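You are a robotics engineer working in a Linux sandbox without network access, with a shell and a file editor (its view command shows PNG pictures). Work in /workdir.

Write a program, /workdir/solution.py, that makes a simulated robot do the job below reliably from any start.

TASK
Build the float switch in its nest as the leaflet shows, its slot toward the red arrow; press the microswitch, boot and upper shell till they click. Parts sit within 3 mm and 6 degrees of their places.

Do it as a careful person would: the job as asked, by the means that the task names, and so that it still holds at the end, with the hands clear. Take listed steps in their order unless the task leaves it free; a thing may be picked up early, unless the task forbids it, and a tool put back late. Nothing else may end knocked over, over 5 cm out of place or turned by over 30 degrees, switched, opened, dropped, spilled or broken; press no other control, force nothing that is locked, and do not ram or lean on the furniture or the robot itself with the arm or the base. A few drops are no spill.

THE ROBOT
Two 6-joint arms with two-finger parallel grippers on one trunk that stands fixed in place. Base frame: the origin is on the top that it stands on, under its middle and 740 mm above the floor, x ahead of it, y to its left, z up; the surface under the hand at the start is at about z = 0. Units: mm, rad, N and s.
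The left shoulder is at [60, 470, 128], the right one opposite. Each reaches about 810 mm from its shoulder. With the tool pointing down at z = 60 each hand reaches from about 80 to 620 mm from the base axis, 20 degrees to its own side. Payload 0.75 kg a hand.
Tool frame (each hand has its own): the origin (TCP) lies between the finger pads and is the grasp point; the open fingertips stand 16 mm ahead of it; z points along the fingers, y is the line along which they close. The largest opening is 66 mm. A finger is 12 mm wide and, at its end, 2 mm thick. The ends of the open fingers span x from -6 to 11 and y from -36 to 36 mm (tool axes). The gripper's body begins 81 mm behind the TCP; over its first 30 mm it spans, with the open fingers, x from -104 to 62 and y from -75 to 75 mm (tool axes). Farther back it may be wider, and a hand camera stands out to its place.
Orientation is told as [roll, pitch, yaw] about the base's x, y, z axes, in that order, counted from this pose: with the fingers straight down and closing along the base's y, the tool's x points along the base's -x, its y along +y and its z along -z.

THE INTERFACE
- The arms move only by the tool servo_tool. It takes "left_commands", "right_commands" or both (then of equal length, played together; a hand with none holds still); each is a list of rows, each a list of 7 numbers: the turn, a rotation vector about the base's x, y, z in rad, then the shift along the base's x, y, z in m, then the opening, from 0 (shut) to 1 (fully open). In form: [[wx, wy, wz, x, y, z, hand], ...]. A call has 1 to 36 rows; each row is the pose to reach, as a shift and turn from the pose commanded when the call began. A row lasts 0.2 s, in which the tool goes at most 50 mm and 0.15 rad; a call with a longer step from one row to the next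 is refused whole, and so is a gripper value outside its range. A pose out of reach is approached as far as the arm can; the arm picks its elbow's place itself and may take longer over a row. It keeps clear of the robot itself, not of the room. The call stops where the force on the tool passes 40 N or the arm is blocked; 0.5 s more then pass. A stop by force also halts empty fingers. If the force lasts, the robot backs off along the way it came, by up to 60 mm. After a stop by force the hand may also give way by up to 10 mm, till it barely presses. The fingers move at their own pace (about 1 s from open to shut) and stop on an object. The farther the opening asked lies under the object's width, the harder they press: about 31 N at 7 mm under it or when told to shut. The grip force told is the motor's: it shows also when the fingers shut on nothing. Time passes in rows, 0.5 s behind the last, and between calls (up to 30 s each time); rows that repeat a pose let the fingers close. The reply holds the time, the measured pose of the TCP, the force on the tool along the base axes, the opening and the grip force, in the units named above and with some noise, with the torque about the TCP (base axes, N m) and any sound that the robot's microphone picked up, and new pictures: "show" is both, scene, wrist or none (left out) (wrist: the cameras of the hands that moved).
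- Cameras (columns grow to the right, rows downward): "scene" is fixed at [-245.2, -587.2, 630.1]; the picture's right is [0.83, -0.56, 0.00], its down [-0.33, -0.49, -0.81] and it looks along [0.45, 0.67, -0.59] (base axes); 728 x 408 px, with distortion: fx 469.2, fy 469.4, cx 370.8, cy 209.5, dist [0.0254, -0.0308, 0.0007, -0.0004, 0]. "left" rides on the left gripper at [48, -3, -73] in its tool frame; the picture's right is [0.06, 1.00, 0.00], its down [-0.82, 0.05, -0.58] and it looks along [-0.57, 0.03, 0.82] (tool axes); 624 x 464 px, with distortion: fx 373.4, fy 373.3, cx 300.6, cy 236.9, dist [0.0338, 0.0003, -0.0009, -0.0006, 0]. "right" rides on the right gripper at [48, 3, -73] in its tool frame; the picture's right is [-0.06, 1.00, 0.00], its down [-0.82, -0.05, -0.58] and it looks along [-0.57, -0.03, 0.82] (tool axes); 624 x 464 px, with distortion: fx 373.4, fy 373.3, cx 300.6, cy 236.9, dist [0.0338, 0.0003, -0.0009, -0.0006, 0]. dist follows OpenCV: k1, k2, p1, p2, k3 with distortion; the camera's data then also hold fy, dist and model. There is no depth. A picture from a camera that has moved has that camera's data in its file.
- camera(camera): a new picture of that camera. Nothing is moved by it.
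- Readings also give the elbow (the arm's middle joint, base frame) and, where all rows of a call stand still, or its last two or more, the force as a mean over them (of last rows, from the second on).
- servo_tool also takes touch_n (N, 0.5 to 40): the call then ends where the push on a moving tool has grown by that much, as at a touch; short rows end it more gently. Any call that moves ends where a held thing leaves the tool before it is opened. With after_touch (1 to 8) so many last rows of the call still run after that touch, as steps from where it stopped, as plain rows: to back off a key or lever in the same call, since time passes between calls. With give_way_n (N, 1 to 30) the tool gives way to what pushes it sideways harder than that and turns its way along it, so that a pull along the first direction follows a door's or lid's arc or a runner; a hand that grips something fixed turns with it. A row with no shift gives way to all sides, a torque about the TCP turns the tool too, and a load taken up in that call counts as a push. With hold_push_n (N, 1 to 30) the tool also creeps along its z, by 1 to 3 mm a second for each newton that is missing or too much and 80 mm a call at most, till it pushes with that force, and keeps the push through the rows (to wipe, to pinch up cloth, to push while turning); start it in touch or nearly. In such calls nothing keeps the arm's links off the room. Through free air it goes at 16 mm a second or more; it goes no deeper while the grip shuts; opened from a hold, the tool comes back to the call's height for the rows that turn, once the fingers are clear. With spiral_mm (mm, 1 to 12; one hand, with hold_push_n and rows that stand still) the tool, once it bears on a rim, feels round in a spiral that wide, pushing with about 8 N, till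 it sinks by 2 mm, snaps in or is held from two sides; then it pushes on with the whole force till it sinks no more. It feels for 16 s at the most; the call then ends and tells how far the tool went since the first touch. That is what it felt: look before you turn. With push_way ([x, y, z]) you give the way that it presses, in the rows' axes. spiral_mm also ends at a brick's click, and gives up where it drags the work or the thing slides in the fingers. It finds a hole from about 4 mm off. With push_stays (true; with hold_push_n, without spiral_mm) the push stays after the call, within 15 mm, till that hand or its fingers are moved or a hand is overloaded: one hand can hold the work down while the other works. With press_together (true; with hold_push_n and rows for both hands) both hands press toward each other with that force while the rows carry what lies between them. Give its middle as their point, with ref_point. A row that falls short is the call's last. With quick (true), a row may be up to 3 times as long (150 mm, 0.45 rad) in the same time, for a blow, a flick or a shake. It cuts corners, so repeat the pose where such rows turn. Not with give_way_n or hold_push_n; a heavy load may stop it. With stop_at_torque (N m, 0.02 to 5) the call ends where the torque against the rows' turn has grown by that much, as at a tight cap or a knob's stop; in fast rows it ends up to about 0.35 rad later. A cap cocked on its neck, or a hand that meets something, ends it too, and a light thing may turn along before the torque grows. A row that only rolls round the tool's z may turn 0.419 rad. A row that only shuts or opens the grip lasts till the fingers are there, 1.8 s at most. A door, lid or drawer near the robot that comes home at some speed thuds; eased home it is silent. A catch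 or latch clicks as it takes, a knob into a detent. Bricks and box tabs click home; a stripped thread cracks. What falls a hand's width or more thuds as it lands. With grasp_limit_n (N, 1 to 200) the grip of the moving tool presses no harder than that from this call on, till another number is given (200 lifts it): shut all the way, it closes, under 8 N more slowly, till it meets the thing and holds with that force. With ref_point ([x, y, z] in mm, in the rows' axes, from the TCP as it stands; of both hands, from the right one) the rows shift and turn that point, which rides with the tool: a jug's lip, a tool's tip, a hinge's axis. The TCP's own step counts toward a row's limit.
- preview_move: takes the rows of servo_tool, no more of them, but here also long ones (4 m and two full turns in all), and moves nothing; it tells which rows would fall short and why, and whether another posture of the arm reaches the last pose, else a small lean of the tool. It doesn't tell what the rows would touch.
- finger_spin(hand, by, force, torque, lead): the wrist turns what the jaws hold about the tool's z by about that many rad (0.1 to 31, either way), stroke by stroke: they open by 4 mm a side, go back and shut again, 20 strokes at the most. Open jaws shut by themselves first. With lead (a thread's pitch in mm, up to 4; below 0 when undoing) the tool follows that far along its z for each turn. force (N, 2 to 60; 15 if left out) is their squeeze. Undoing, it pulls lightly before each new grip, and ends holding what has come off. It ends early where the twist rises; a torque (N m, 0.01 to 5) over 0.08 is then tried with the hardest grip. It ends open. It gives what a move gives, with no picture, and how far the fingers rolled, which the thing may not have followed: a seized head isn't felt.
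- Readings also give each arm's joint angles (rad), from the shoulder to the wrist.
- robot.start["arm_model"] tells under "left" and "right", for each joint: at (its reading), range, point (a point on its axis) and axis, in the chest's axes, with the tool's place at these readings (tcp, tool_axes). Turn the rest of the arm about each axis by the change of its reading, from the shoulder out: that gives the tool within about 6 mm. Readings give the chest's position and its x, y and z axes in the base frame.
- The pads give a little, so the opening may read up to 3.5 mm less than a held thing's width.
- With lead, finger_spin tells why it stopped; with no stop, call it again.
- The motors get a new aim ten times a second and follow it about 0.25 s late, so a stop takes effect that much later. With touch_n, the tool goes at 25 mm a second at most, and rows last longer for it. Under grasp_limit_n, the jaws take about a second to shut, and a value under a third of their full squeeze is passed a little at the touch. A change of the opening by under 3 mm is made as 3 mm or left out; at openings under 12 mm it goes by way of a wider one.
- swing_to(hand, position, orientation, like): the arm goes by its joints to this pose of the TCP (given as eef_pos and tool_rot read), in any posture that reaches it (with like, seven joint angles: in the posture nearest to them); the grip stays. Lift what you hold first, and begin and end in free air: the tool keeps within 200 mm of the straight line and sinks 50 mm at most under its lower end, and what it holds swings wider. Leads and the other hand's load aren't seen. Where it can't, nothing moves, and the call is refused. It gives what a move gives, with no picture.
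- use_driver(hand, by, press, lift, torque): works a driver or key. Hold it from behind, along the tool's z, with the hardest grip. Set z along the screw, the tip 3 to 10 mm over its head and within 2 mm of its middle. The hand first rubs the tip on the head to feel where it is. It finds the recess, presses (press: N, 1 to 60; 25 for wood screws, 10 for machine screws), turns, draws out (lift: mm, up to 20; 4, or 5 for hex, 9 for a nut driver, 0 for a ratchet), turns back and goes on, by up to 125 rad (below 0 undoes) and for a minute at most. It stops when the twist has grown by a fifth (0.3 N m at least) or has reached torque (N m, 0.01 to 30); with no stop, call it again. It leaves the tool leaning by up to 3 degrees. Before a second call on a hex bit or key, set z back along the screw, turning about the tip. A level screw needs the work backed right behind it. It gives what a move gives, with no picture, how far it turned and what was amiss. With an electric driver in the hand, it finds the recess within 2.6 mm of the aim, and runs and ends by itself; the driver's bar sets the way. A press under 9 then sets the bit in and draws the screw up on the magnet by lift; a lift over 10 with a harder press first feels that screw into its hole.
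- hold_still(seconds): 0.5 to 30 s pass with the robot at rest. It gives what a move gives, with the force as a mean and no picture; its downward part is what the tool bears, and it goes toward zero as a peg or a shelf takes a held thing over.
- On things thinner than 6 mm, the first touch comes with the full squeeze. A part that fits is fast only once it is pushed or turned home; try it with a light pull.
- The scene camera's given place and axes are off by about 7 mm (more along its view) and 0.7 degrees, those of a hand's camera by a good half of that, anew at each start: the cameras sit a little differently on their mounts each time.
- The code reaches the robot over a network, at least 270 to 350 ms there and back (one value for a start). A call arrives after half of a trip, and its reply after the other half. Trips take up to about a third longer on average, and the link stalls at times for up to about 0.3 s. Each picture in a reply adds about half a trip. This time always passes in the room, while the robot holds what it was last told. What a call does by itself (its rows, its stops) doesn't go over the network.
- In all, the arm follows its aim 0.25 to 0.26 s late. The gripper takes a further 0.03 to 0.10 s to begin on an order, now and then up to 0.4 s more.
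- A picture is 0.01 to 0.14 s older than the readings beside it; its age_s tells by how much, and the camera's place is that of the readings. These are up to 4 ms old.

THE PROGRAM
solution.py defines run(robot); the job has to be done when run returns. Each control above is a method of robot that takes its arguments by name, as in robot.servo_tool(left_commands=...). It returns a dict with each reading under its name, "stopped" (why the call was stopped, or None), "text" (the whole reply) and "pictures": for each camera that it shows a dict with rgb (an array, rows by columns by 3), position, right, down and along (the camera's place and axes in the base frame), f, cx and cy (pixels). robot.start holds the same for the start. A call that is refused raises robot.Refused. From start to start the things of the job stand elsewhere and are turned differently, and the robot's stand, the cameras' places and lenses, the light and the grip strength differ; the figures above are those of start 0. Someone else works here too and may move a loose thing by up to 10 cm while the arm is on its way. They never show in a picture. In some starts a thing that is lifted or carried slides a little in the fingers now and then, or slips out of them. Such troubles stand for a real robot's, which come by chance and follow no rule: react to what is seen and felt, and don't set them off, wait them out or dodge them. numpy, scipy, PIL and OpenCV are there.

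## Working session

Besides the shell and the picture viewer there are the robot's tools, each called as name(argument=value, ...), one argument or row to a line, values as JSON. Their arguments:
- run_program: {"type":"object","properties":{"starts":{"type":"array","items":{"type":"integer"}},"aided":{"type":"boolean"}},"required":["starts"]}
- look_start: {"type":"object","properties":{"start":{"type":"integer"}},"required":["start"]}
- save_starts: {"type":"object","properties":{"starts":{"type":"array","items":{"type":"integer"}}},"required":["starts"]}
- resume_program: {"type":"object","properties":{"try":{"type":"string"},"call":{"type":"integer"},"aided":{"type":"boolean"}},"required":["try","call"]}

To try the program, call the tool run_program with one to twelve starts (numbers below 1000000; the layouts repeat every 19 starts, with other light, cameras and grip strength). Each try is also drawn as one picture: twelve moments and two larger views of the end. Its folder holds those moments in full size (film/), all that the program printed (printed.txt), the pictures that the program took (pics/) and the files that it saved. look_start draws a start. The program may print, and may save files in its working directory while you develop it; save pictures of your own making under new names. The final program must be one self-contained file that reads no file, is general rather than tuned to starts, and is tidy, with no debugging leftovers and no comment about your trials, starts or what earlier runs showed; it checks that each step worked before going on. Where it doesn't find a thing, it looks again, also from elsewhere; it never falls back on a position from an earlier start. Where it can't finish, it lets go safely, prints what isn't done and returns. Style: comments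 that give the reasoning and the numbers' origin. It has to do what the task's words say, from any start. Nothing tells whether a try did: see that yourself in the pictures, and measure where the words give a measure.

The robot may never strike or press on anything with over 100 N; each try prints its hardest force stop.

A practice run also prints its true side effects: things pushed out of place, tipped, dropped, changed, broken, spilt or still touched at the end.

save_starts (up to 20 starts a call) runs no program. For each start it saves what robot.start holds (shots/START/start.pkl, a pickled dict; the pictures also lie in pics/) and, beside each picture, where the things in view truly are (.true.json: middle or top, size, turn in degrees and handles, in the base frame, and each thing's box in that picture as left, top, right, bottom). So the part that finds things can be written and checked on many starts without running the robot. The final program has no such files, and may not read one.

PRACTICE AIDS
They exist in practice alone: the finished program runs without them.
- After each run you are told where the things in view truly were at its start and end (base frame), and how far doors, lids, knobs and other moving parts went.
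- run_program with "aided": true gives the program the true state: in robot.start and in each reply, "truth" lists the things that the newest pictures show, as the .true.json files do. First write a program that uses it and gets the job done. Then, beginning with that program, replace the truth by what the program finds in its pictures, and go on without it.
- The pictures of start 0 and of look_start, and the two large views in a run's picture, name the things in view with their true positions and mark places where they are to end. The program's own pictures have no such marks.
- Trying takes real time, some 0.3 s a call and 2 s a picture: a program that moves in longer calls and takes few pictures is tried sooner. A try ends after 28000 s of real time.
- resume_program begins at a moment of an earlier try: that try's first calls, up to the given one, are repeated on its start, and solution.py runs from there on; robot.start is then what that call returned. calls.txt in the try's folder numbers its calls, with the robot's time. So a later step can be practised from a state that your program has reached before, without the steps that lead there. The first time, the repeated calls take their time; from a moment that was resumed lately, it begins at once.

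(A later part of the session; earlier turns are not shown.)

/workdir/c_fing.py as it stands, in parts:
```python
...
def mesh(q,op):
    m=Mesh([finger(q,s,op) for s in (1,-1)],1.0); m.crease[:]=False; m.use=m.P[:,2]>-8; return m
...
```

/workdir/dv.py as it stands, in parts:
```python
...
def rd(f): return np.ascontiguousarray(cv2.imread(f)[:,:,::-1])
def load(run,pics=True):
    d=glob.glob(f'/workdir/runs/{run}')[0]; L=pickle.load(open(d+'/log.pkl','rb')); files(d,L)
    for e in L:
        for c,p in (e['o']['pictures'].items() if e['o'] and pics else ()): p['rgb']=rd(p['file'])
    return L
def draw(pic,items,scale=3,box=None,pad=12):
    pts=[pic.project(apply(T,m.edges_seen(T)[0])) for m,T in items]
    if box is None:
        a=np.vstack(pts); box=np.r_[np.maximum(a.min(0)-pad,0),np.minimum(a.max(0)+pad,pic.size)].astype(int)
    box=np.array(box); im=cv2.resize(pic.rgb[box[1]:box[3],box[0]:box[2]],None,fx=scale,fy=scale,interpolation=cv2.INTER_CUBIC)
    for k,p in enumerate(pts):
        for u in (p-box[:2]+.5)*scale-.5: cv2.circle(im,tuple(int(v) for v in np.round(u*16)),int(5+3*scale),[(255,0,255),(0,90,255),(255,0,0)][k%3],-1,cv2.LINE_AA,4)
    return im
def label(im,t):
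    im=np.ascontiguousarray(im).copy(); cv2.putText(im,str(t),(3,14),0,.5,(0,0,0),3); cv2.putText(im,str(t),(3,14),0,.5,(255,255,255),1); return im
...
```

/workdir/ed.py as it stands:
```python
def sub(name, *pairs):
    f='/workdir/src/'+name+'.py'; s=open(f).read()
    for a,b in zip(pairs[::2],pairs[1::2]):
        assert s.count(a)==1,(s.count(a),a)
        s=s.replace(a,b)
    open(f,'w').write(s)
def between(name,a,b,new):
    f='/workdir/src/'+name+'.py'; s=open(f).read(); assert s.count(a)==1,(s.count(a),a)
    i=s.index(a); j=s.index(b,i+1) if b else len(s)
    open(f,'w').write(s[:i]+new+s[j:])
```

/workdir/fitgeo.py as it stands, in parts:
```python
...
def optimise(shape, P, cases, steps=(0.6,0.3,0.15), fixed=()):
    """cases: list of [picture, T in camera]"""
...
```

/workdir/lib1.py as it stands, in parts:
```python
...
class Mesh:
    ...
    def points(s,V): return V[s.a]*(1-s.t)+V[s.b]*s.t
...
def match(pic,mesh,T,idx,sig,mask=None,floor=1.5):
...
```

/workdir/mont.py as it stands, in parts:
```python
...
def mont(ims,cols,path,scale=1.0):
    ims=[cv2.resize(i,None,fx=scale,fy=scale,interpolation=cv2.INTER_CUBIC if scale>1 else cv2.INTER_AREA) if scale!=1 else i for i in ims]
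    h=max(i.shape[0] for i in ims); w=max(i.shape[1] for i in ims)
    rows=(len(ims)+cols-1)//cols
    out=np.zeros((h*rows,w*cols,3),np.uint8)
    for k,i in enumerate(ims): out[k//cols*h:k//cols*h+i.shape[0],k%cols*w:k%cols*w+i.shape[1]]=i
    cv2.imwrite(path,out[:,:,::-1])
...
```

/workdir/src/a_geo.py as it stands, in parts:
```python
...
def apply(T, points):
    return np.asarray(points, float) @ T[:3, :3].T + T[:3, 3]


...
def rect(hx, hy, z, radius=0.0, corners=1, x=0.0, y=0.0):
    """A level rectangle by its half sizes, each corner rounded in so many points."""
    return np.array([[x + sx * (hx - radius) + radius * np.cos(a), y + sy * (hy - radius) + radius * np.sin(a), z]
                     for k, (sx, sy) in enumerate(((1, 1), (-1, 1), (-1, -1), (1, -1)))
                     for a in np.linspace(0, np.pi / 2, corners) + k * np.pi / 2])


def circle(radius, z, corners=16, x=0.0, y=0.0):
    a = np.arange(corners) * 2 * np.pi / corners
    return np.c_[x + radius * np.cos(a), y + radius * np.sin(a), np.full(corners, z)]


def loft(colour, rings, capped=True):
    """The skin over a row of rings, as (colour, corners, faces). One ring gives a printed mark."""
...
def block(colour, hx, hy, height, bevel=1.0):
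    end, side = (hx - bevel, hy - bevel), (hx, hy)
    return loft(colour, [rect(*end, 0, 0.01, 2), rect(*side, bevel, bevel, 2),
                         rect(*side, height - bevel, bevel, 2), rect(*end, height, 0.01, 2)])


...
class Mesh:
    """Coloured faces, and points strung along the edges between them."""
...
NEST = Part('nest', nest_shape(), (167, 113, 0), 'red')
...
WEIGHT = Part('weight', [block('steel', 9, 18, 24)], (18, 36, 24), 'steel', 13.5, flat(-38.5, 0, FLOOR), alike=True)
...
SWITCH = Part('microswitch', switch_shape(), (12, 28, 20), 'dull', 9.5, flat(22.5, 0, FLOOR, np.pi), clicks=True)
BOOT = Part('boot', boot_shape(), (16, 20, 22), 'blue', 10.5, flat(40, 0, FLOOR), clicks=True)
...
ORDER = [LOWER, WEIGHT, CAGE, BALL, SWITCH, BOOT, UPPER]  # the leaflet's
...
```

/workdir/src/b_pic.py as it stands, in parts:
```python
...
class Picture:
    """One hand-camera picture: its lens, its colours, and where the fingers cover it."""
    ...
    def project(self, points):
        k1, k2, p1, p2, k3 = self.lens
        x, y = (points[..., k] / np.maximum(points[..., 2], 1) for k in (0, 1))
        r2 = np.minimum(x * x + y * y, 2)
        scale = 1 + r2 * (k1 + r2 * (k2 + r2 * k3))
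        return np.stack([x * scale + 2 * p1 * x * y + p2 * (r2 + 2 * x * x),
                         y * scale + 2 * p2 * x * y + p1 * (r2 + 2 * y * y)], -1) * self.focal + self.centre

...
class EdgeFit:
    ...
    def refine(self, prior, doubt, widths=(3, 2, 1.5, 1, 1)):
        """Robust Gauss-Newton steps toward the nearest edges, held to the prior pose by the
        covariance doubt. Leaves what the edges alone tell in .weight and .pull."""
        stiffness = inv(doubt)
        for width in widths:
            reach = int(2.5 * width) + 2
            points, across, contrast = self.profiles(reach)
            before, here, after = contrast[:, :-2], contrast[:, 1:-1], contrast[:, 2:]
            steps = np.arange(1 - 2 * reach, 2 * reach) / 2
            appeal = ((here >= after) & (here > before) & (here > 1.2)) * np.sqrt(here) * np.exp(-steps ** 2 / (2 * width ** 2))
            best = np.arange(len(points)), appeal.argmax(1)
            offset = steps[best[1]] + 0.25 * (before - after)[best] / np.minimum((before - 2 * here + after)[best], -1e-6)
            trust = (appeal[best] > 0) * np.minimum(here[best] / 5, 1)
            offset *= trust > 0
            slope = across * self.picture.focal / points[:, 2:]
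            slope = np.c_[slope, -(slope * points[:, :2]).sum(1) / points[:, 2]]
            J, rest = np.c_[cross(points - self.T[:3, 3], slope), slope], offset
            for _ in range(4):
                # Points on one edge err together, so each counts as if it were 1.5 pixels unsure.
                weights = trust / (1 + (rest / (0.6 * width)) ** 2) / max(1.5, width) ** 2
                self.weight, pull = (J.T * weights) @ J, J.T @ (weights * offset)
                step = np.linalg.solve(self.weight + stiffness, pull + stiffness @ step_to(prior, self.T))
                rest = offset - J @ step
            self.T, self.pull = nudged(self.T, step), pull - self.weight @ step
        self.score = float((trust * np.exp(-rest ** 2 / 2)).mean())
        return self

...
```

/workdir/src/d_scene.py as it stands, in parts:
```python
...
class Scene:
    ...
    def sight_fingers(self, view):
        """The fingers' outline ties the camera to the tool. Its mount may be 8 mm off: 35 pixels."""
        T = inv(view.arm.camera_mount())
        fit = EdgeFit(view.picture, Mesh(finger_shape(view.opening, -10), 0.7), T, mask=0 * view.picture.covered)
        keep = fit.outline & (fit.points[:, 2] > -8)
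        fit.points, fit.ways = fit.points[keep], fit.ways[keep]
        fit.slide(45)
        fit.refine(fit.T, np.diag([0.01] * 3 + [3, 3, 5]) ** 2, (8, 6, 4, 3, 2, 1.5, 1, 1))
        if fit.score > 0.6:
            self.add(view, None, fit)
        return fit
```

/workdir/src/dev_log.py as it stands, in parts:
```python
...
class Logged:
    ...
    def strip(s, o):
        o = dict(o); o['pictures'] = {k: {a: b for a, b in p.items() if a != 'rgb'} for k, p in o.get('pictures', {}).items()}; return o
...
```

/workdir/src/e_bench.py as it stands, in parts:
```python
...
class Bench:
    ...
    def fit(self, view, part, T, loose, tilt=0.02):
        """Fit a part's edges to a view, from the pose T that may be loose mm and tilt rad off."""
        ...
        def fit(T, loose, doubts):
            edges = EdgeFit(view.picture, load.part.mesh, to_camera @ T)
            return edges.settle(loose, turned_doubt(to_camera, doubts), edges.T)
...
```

```bash
cd /workdir && for k in 2 16 9; do echo == $k; grep -E "down|SLID|circled|TROUBLE|micro|boot|instead" runs/010_start$k/trace.txt | cut -c1-150 | head -28 | tail -n +3; done
```

```text
== 2
  38   found microswitch 0.68 0.84 [ 219.6 -181.3    6. ] [-1.  0.  0.] [0.5] [('weight', 0.26)]
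  38   found boot 0.5 0.76 [331.8 -84.6   0. ] [0. 0. 1.] [] []
  53    down [-0.  -0.1 -0.1  0.1 -0.6  2.8] [-3.1  7.4 -0.9]
  71    down [-0.   0.1  0.   0.2  0.   0.1] [-4.   7.3 -5.8]
  92    down [ 0.  -0.   0.1 -0.1  0.3  0.3] [ 8.5 16.1  1.8]
 112 MOVE microswitch right [ 203.  -142.8    6. ] tilt 0 cost 14.5 at [ 217.1 -182.7    6. ]
 114     locate microswitch 0.68 1.0 [ 0.5  0.6 -0.2 -0.5  0.4 -1.2]
 114     instead (0.57, 0.68, array([ 0. ,  0. , -4.2, -1.1, -1.4,  0. ]))
 115     locate microswitch 0.6 1.0 [ 0.4  0.2 -0.1 -0.3  0.5 -0.9]
 116     locate microswitch 0.59 1.0 [-0.2  0.2 -0.  -0.3  0.5 -1. ]
 123    down 2 [ 0.2 -0.3 -0.1  0.3  0.4  0.1] [4.2 8.9 3.3]
 126     locate microswitch 0.63 1.0 [ 0.1 -0.  -0.3  0.2 -0.7 -0.8]
 126     instead (0.52, 0.63, array([-0. , -0. , -4.2,  0.4,  0.2, -0. ]))
 126 MOVE microswitch right [ 210. -150.    0.] tilt 40 cost 10.6 at [ 203.5 -142.9    6. ]
 127     locate microswitch 0.71 1.0 [ 1.1  0.7  0.2 -0.3  0.7 -0.2]
 128     locate microswitch 0.74 1.0 [ 0.7  0.6  0.   0.1  0.5 -0. ]
 129     locate microswitch 0.77 1.0 [ 0.4  0.6 -0.  -0.   0.4 -0.1]
 136    down 2 [ 0.4 -0.2 -0.2  0.6  1.2  0. ] [-5.5 -1.8  0.3]
 139     locate microswitch 0.68 1.0 [-0.  -0.5  1.  -0.6  0.3 -0.7]
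 139     instead (0.57, 0.67, array([-0. ,  0. ,  0.2,  0. ,  0.6, -0. ]))
 139 MOVE microswitch right into nest tilt 0 cost 0.0 at [ 210.7 -148.8   -0. ]
 140     locate microswitch 0.51 1.0 [ 0.2 -0.2 -0.5  0.1 -1.1 -1. ]
 140     instead (0.38, 0.51, array([-0. ,  0. , -0.9,  1.3, -1.2,  0. ]))
 140 TROUBLE the microswitch is not to be seen where it was
 158   found microswitch 0.44 0.65 [ 210.7 -150.     0. ] [0. 0. 1.] [0.3] []
 158 MOVE microswitch right into nest tilt 0 cost 0.0 at [ 211.2 -150.4   -0. ]
== 16
  36   found boot 0.62 0.83 [ 296.9 -298.2    0. ] [0. 0. 1.] [] []
  46    down 2 [-0.4 -0.3 -0.1  0.5 -0.7  1.7] [-1.5  5.1  5. ]
  63    down [ 0.1  0.  -0.  -0.5  0.2  0.1] [-3.9  8.9 -4.1]
  83     load 0.61 0.76 0.67 [-0.1  1.7 -0.1  1.6 -0.4 -1.3] SLID
  84     load 0.63 0.72 0.67 [ 0.2 -1.5  0.1 -0.9  0.3  0.5] SLID
  85     load 0.65 0.74 0.67 [ 0.2  1.4 -0.   0.9 -0.1 -0.6] SLID
  87    down [ 0.   0.1 -0.1  0.6  0.6  1.4] [  7.1 -12.    3.5]
 104    down [ 0.1  0.  -0.   0.5  0.2  0.3] [ 1.  -1.5 -1.1]
 120 MOVE microswitch right [ 330. -120.    0.] tilt 40 cost 11.5 at [ 309.2 -106.3    6. ]
 122     locate microswitch 0.73 1.0 [ 1.3  0.  -0.   1.4  1.3  0.4]
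 123     locate microswitch 0.73 1.0 [ 1.   0.  -0.1 -0.2  0.2  0.4]
 124     locate microswitch 0.81 1.0 [ 0.8  0.  -0.1 -0.   0.   0.3]
 131    down 2 [ 0.3  0.1 -0.1  0.8  0.1  0.2] [2.  0.1 0.3]
 134     locate microswitch 0.65 1.0 [-0.2 -0.5 -0.1 -0.3 -0.  -0. ]
 134     instead (0.48, 0.65, array([ 0. ,  0. , 20. , -2.6,  2.4, -0. ]))
 134 MOVE microswitch right into nest tilt 0 cost 0.4 at [ 330.5 -119.9   -0. ]
 135     locate microswitch 0.51 1.0 [-0.1  0.   0.6 -0.2 -1.2 -0.9]
 135     instead (0.32, 0.51, array([ 0. ,  0. , -0. , -1.5, -2.9,  0. ]))
 135 TROUBLE the microswitch is not to be seen where it was
 153   found microswitch 0.39 0.68 [ 328.8 -123.2   25. ] [ 0.  0. -1.] [0.3] []
 153 MOVE microswitch right [ 335.  -128.7    6. ] tilt 50 cost 10.1 at [ 328.8 -121.5   25. ]
 154     locate microswitch 0.5 1.0 [ 0.3 -0.3 -1.9  1.6  1.7 -5. ]
 154     instead (0.34, 0.44, array([  64.7, -108.7,  126.5,    7.6,   -9. ,  -19. ]))
 154 TROUBLE the microswitch is not to be seen where it was
 174   found microswitch 0.43 0.64 [ 329.6 -121.4    0. ] [0. 0. 1.] [0.4] []
 174 MOVE microswitch right into nest tilt 0 cost 0.0 at [ 329.7 -122.    -0. ]
== 9
  38   found boot 0.58 0.8 [ 95.4 -75.2   0. ] [0. 0. 1.] [] []
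  47    down 2 [-0.1 -0.  -0.  -0.4  0.2  0. ] [-2.2  3.   3. ]
  63    down [ 0.  -0.1 -0.2 -0.1 -0.5 -0.1] [-4.1  6.6 -2. ]
  68     instead (0.64, 0.66, array([ 0. ,  0. , -3.9, -1.7,  3.2,  0.1]))
  79    down [-0.1  0.1  0.1 -0.5  0.3  0. ] [-1.4  2.5 -1.9]
  96    down [ 0.1  0.   0.  -0.8  0.5  0.8] [-1.3  0.2 -1.1]
 116 MOVE microswitch left [330. 180.   0.] tilt 47 cost 13.7 at [340.7 186.6   6. ]
 117     locate microswitch 0.69 1.0 [-0.1 -0.3  0.2 -0.   0.3  0.1]
 118     locate microswitch 0.68 1.0 [ 0.1 -0.3 -0.2  0.4 -0.1 -0.1]
 119     locate microswitch 0.68 1.0 [-0.  -0.4 -0.   0.3 -0.3  0. ]
 126    down 2 [-0.3 -0.1 -0.1 -0.5  0.  -0. ] [ 7.3 -6.   3.4]
 129     locate microswitch 0.7 1.0 [-0.   0.  -0.1  0.1 -0.1 -0.3]
 129 MOVE microswitch left into nest tilt 0 cost 0.0 at [329.7 179.9  -0. ]
 130     locate microswitch 0.6 1.0 [ 0.1  0.4  0.1  0.2 -0.1 -0.2]
 130     instead (0.33, 0.6, array([ 0. , -0. ,  0.2, -1.3, -1.5,  0. ]))
 130 TROUBLE the microswitch is not to be seen where it was
 148   found microswitch 0.44 0.71 [330.4 178.7   0. ] [0. 0. 1.] [0.4] []
 148 MOVE microswitch left into nest tilt 0 cost 0.0 at [329.6 179.7   0. ]
 149     locate microswitch 0.65 1.0 [-0.1  0.3  0.2  0.2  0.2 -0.4]
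 149     instead (0.35, 0.65, array([-0. ,  0. ,  0.5, -1.2, -1.3, -0. ]))
 150     locate microswitch 0.56 1.0 [ 0.2  0.4 -0.1  0.1 -0.  -0. ]
 151     locate microswitch 0.53 1.0 [-0.   0.2  0.1  0.  -0.1 -0.2]
 151     instead (0.28, 0.56, array([-0. , -0. ,  0.3, -2.6, -2.6,  0. ]))
 151 TROUBLE the microswitch is not to be seen where it was
 153 MOVE microswitch left into nest tilt 0 cost 0.0 at [329.8 179.8  -0. ]
 154     locate microswitch 0.61 1.0 [-0.1  0.3  0.1 -0.1 -0.2 -0.2]
```

```bash
cd /workdir && python - <<'EOF'
from dv import *
import re
std=None
for run in ('010_start0','010_start15','010_start2','010_start5'):
    L=load(run,False)
    keys=set(L[5]['o'])
    for e in L:
        if not e['o'] or e['i']==0: continue
        extra=[l for l in e['o']['text'].split('\n') if not re.match(r'(clock|left_|right_|chest|left joints|right joints)',l)]
        k=set(e['o'])-keys
        extra=[l for l in extra if 'icture' not in l and l.strip()]
        if extra: print(run,e['i'],e['tag'],k,str(extra)[:200])
EOF
```

```text
010_start0 155 in microswitch {'heard'} ['heard: snap']
010_start15 214 in microswitch {'heard', "left joints allow a turn about the tool's z of"} ['heard: snap']
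010_start5 45 pick lower shell {'stopped in row 7 (left hand)', "left joints allow a turn about the tool's z of"} ['stopped in row 7 (left hand): the held thing left the tool; the commanded pose is now the measured one']
```

```bash
cd /workdir && cat > fv.py <<'EOF'
from dv import *
PARTS={p.name:p for p in ORDER+[NEST]}
def cases(run,part,idx=None,least=0.45):
    L=load(run,False); out=[]
    for e in L:
        fs=[f for f in e.get('fits',[]) if f[0]==part.name]
        if fs and (e['i'] in idx if idx else 'survey' not in e['tag']) and e['o'] and e['o']['pictures']:
            p=list(e['o']['pictures'].values())[0]; p['rgb']=rd(p['file']); f=max(fs,key=lambda f:f[2])
            if f[2]>least: out.append([Picture(p),f[1],e['i'],f[2]])
    return out
def view(cs,mesh,path='tmp/a.png',half=60,scale=3,cols=4,both=True):
    ims=[]
    for c in cs:
        u=c[0].project(apply(c[1],mesh.corners)); m=(u.min(0)+u.max(0))/2; h=max(half,np.ptp(u,axis=0).max()/2+5); box=np.r_[m-h,m+h].astype(int).clip(0)
        for items in ([],[(mesh,c[1])])[1-both:]:
            ims.append(label(cv2.resize(draw(c[0],items,scale,box),(2*half*scale,)*2),'%d %.2f'%(c[2],c[3])))
    mont(ims,cols,path)
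EOF
python - <<'EOF'
from fv import *
cs=cases('010_start0',SWITCH,[116,129,142,161])+cases('010_start15',SWITCH,[174,200,211])+cases('010_start9',SWITCH,[151])
view(cs,SWITCH.mesh,half=50,scale=4)
EOF
```

```text
(no output)
```

View /workdir/tmp/a.png

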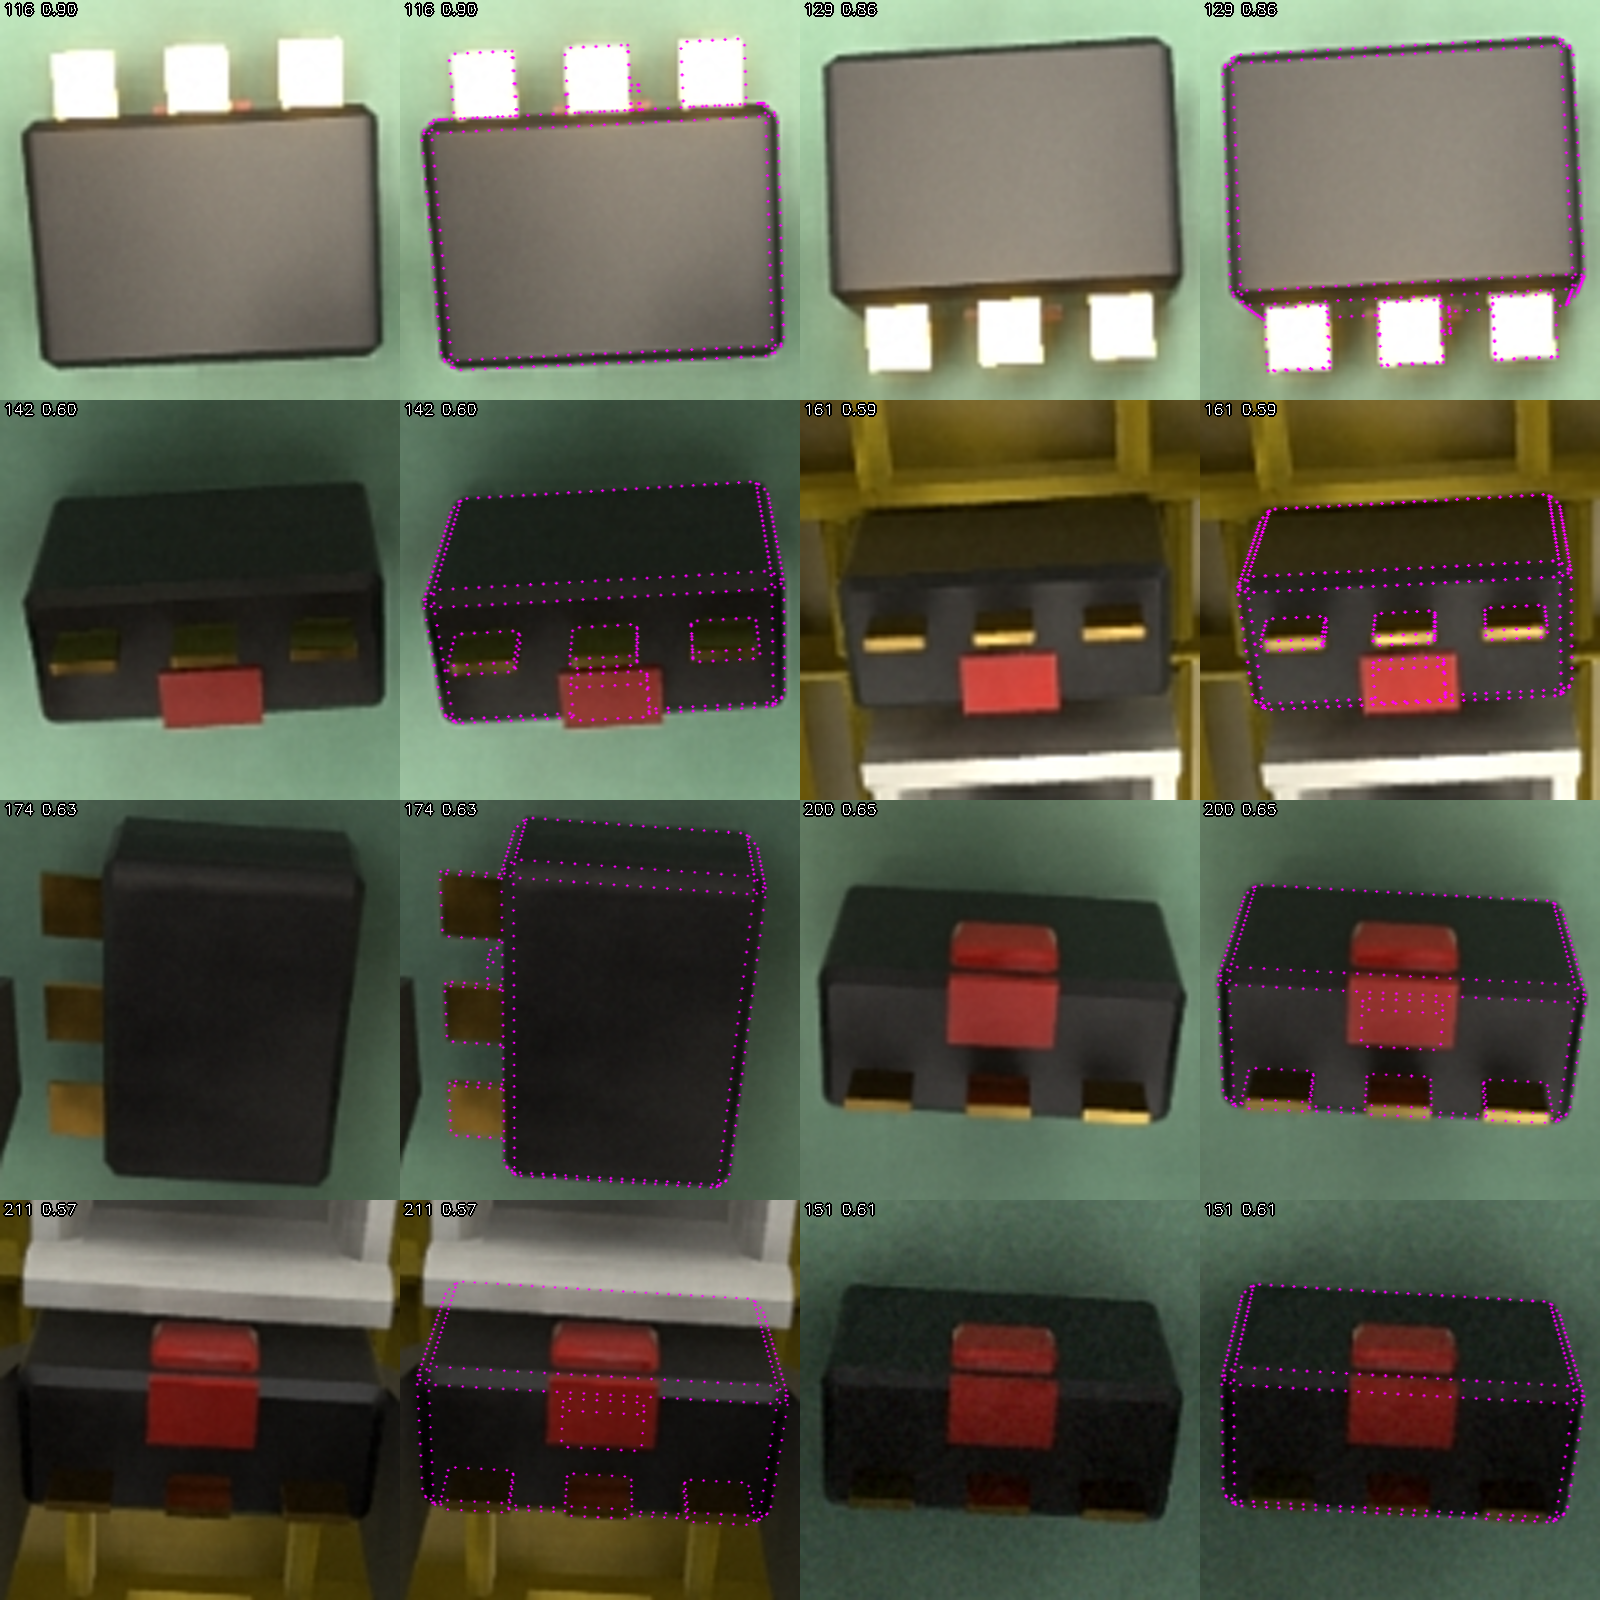

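```bash
cd /workdir && python - <<'EOF'
from fv import *
cs=cases('010_start0',BOOT,[164,167,175,217,220],0.2)+cases('010_start15',BOOT,[222],0.2)
view(cs,BOOT.mesh,half=50,scale=4)
cs=cases('010_start15',WEIGHT,[71,130,136,137])+cases('010_start16',WEIGHT,[82,83,84,85])
view(cs,WEIGHT.mesh,half=50,scale=4,path='tmp/b.png')
EOF
```

```text
(no output)
```

View /workdir/tmp/a.png

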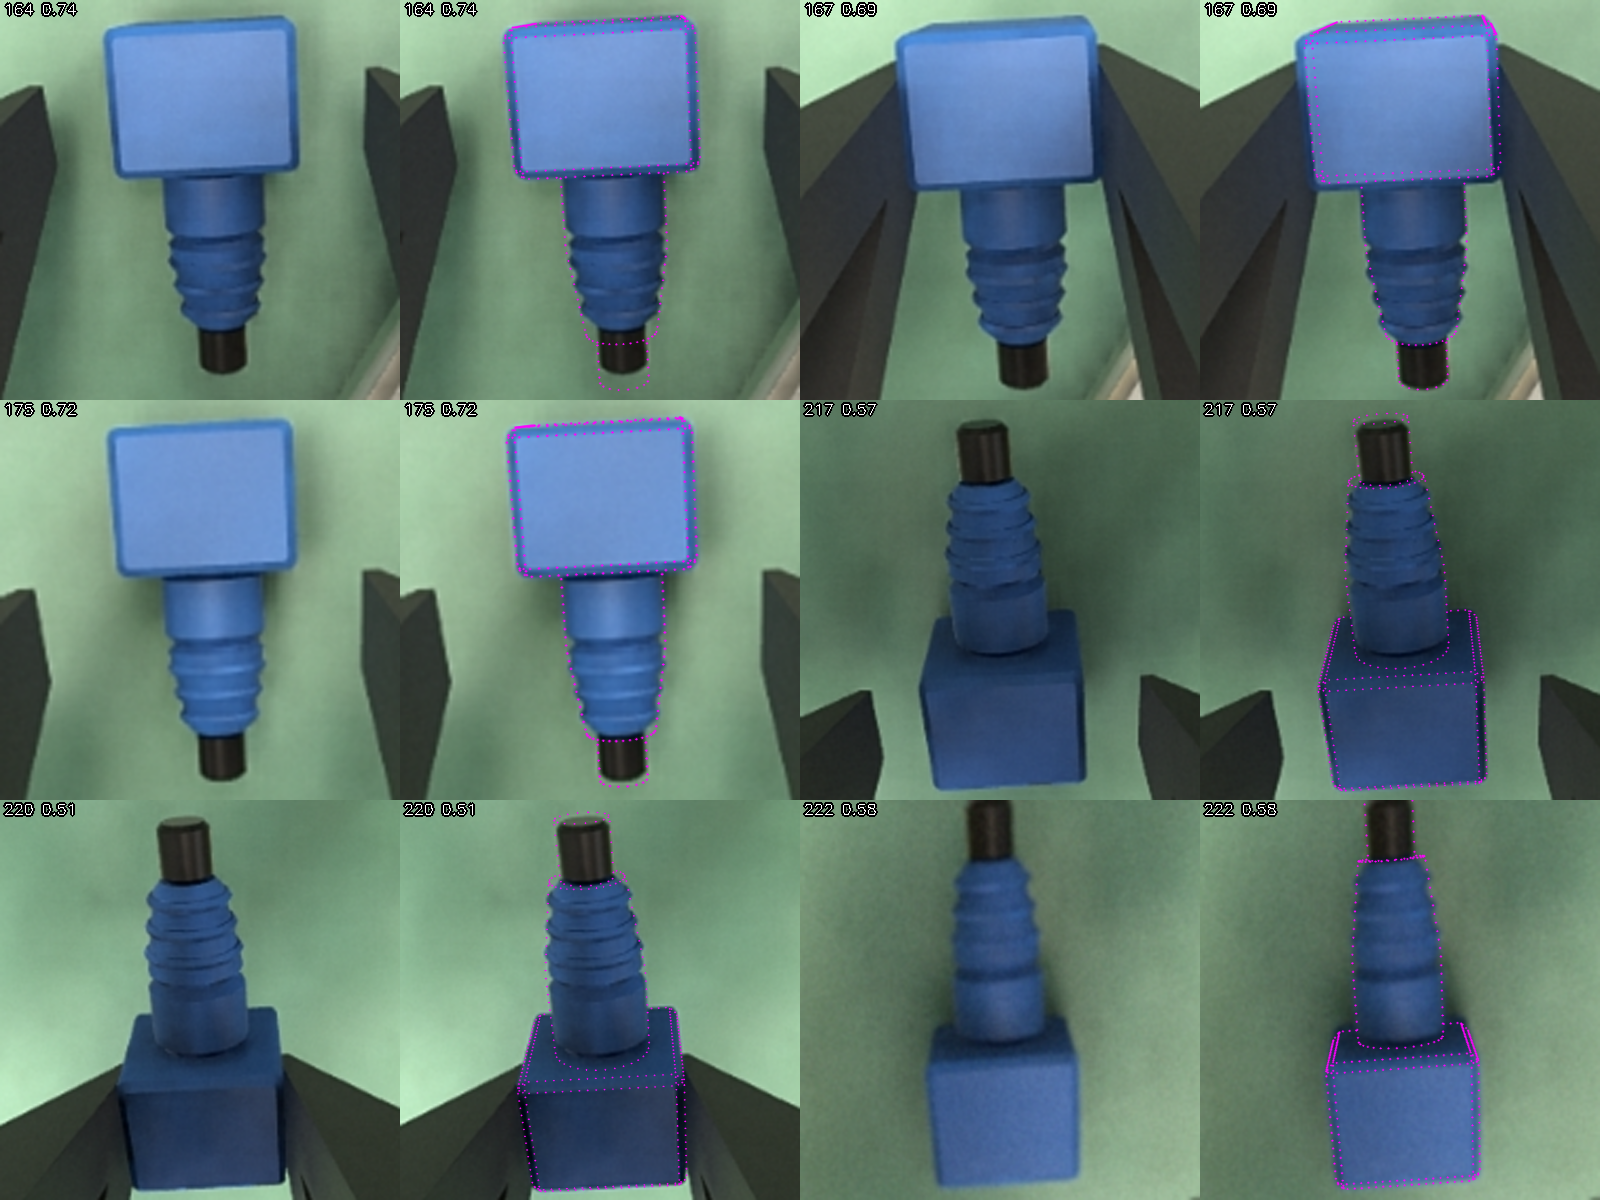

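View /workdir/tmp/b.png

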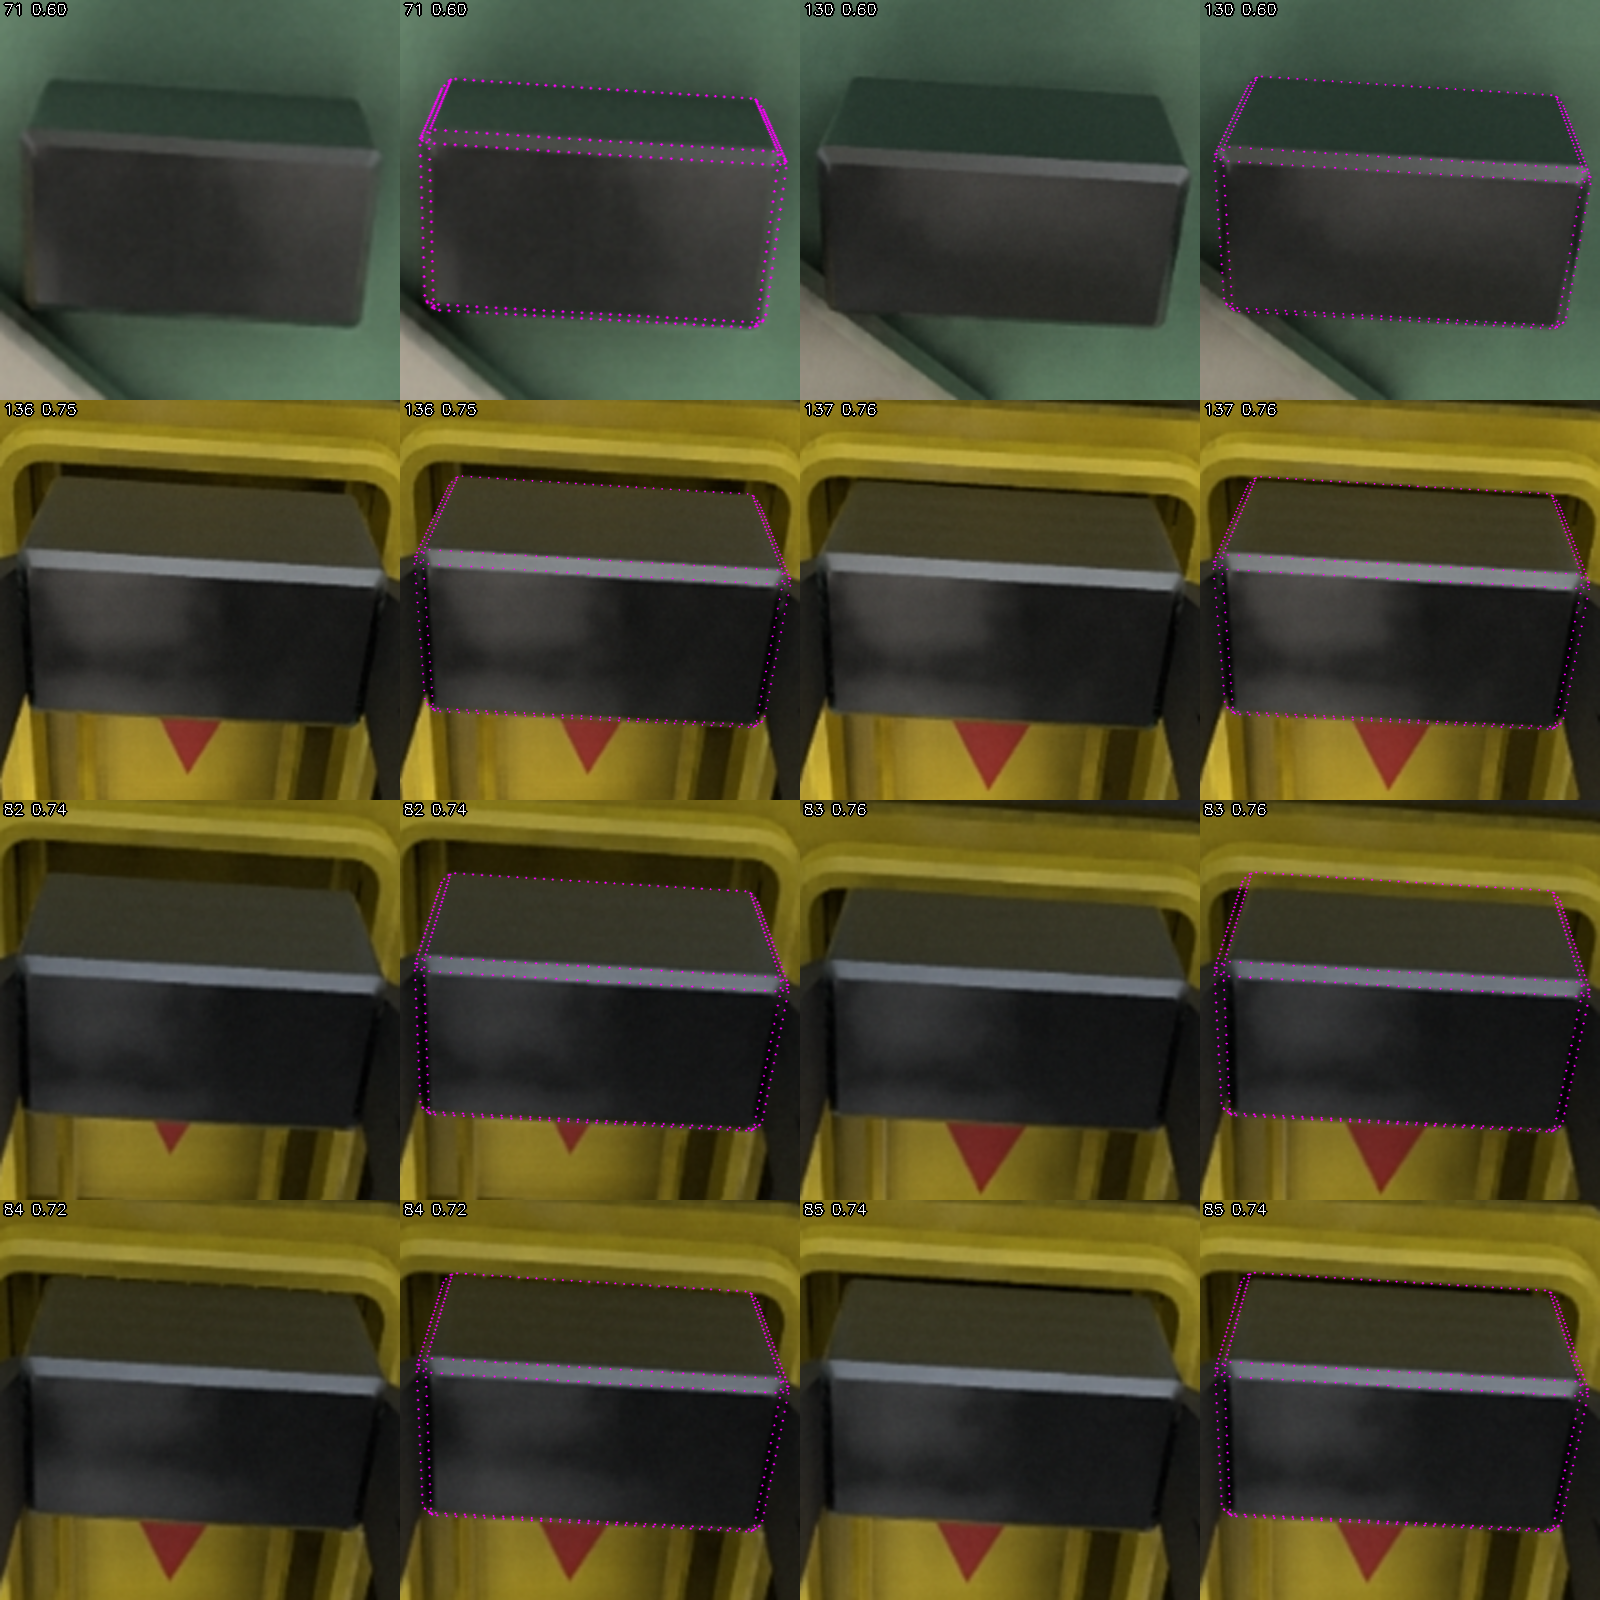

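```bash
cd /workdir && python - <<'EOF'
from ed import *
sub('b_pic',"        self.score = float((trust * np.exp(-rest ** 2 / 2)).mean())","        # A crease between two faces of one colour shows only in some light.\n        self.score = float(np.average(trust * np.exp(-rest ** 2 / 2), weights=np.where(self.outline, 1, 0.35)))")
sub('d_scene',"fit.points, fit.ways = fit.points[keep], fit.ways[keep]","fit.points, fit.ways, fit.outline = fit.points[keep], fit.ways[keep], fit.outline[keep]")
EOF
cat > t12.py <<'EOF'
from fv import *
from fitgeo import optimise
cs=cases('010_start0',BOOT,[162,163,164,175,177,216,217],0.2)+cases('010_start15',BOOT,[222,241],0.2)
for r in ('010_start2','010_start16','010_start9'):
    cs+=sorted(cases(r,BOOT,range(0,45),.7),key=lambda c:c[1][2,3])[:2]
def boot(z=12,r=6,x1=15.5,g=5,xa=18,ra=6,p=3.5,rc=5,d=.8,xe=27.5,re=3.5,rk=3,xk=33.5):
    def spindle(colour, profile):
        return loft(colour, [circle(r, x)[:, [2, 0, 1]] + [0, 0, z] for r, x in profile])
    prof=[(r,8),(r,x1),(g,x1+.8),(ra,xa),((3*ra+rc)/4-d,xa+p/2),((ra+rc)/2,xa+p),((ra+3*rc)/4-d,xa+1.5*p),(rc,xa+2*p),(re,xe)]
    return [block('blue', 8, 10, 22), spindle('blue', prof), spindle('dull', [(rk, xe), (rk, xk)])]
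c2=[c[:2] for c in cs]
P=optimise(boot,dict(z=12,r=6,x1=15.5,g=5,xa=18,ra=6,p=3.5,rc=5,d=.7,xe=27.5,re=3.5,rk=3,xk=33.5),c2,steps=(.6,.3,.15))
for c,d in zip(cs,c2): c[1]=d[1]
view(cs[:12],Mesh(boot(**P),.8),half=50,scale=4,both=False)
EOF
cat > t13.py <<'EOF'
from fv import *
from fitgeo import optimise
cs=cases('010_start0',SWITCH,[116,129,139,142,161])+cases('010_start15',SWITCH,[174,186,196,200])+cases('010_start2',SWITCH,[129,139])+cases('010_start9',SWITCH,[129])
def sw(tx=-2.25,ty=9.2,tw=2.5,th=25,tt=.4,x0=1.2,x1=6,hw=4,pz=20.4,bz0=9,bz1=15,bx=7,bw=4):
    terminals = [loft('brass', [rect(tt, tw, z, x=tx, y=y) for z in (20, th)]) for y in (-ty, 0, ty)]
    return [block('dull', 6, 14, 20), loft('red', [rect((x1-x0)/2, hw, z, x=(x0+x1)/2) for z in (19.8,pz)]), loft('red',[rect((bx-5.9)/2,bw,z,x=(bx+5.9)/2) for z in (bz0,bz1)])] + terminals
c2=[c[:2] for c in cs]
P=optimise(sw,dict(tx=-2.25,ty=9.2,tw=2.5,th=25,tt=.4,x0=1.2,x1=6,hw=4,pz=20.4,bz0=10,bz1=16,bx=7,bw=4),c2,steps=(1.,.5,.25,.12))
for c,d in zip(cs,c2): c[1]=d[1]
view(cs[:12],Mesh(sw(**P),.8),half=50,scale=4,both=False,path='tmp/b.png')
EOF
python t12.py & python t13.py; wait
```

```text
0.821
0.824 {'tx': -2.25, 'ty': 9.2, 'tw': 2.5, 'th': 25, 'tt': 0.4, 'x0': 1.2, 'x1': 6, 'hw': 4, 'pz': 20.4, 'bz0': 11.0, 'bz1': 17.0, 'bx': 7, 'bw': 4}
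0.686
0.811 {'z': 10.8, 'r': 6, 'x1': 15.5, 'g': 5.6, 'xa': 19.2, 'ra': 5.4, 'p': 3.5, 'rc': 4.4, 'd': 0.1, 'xe': 28.1, 're': 2.9, 'rk': 3, 'xk': 33.5}
0.825 {'tx': -2.25, 'ty': 9.2, 'tw': 2.5, 'th': 25, 'tt': 0.4, 'x0': 1.2, 'x1': 6, 'hw': 4, 'pz': 20.9, 'bz0': 11.0, 'bz1': 17.0, 'bx': 7, 'bw': 4}
0.838 {'z': 10.8, 'r': 6, 'x1': 15.5, 'g': 5.6, 'xa': 19.5, 'ra': 5.7, 'p': 3.5, 'rc': 4.4, 'd': 0.1, 'xe': 28.1, 're': 3.2, 'rk': 2.7, 'xk': 33.8}
0.84 {'z': 10.95, 'r': 6, 'x1': 15.5, 'g': 5.6, 'xa': 19.65, 'ra': 5.7, 'p': 3.5, 'rc': 4.4, 'd': 0.1, 'xe': 28.1, 're': 3.2, 'rk': 2.7, 'xk': 33.8}
0.832 {'tx': -2.25, 'ty': 8.95, 'tw': 2.5, 'th': 25, 'tt': 0.4, 'x0': 1.2, 'x1': 6, 'hw': 4, 'pz': 20.65, 'bz0': 11.0, 'bz1': 17.0, 'bx': 7, 'bw': 4}
0.841 {'tx': -2.37, 'ty': 9.07, 'tw': 2.5, 'th': 25, 'tt': 0.4, 'x0': 1.08, 'x1': 6.12, 'hw': 4.12, 'pz': 20.53, 'bz0': 11.0, 'bz1': 17.0, 'bx': 7, 'bw': 4}
```

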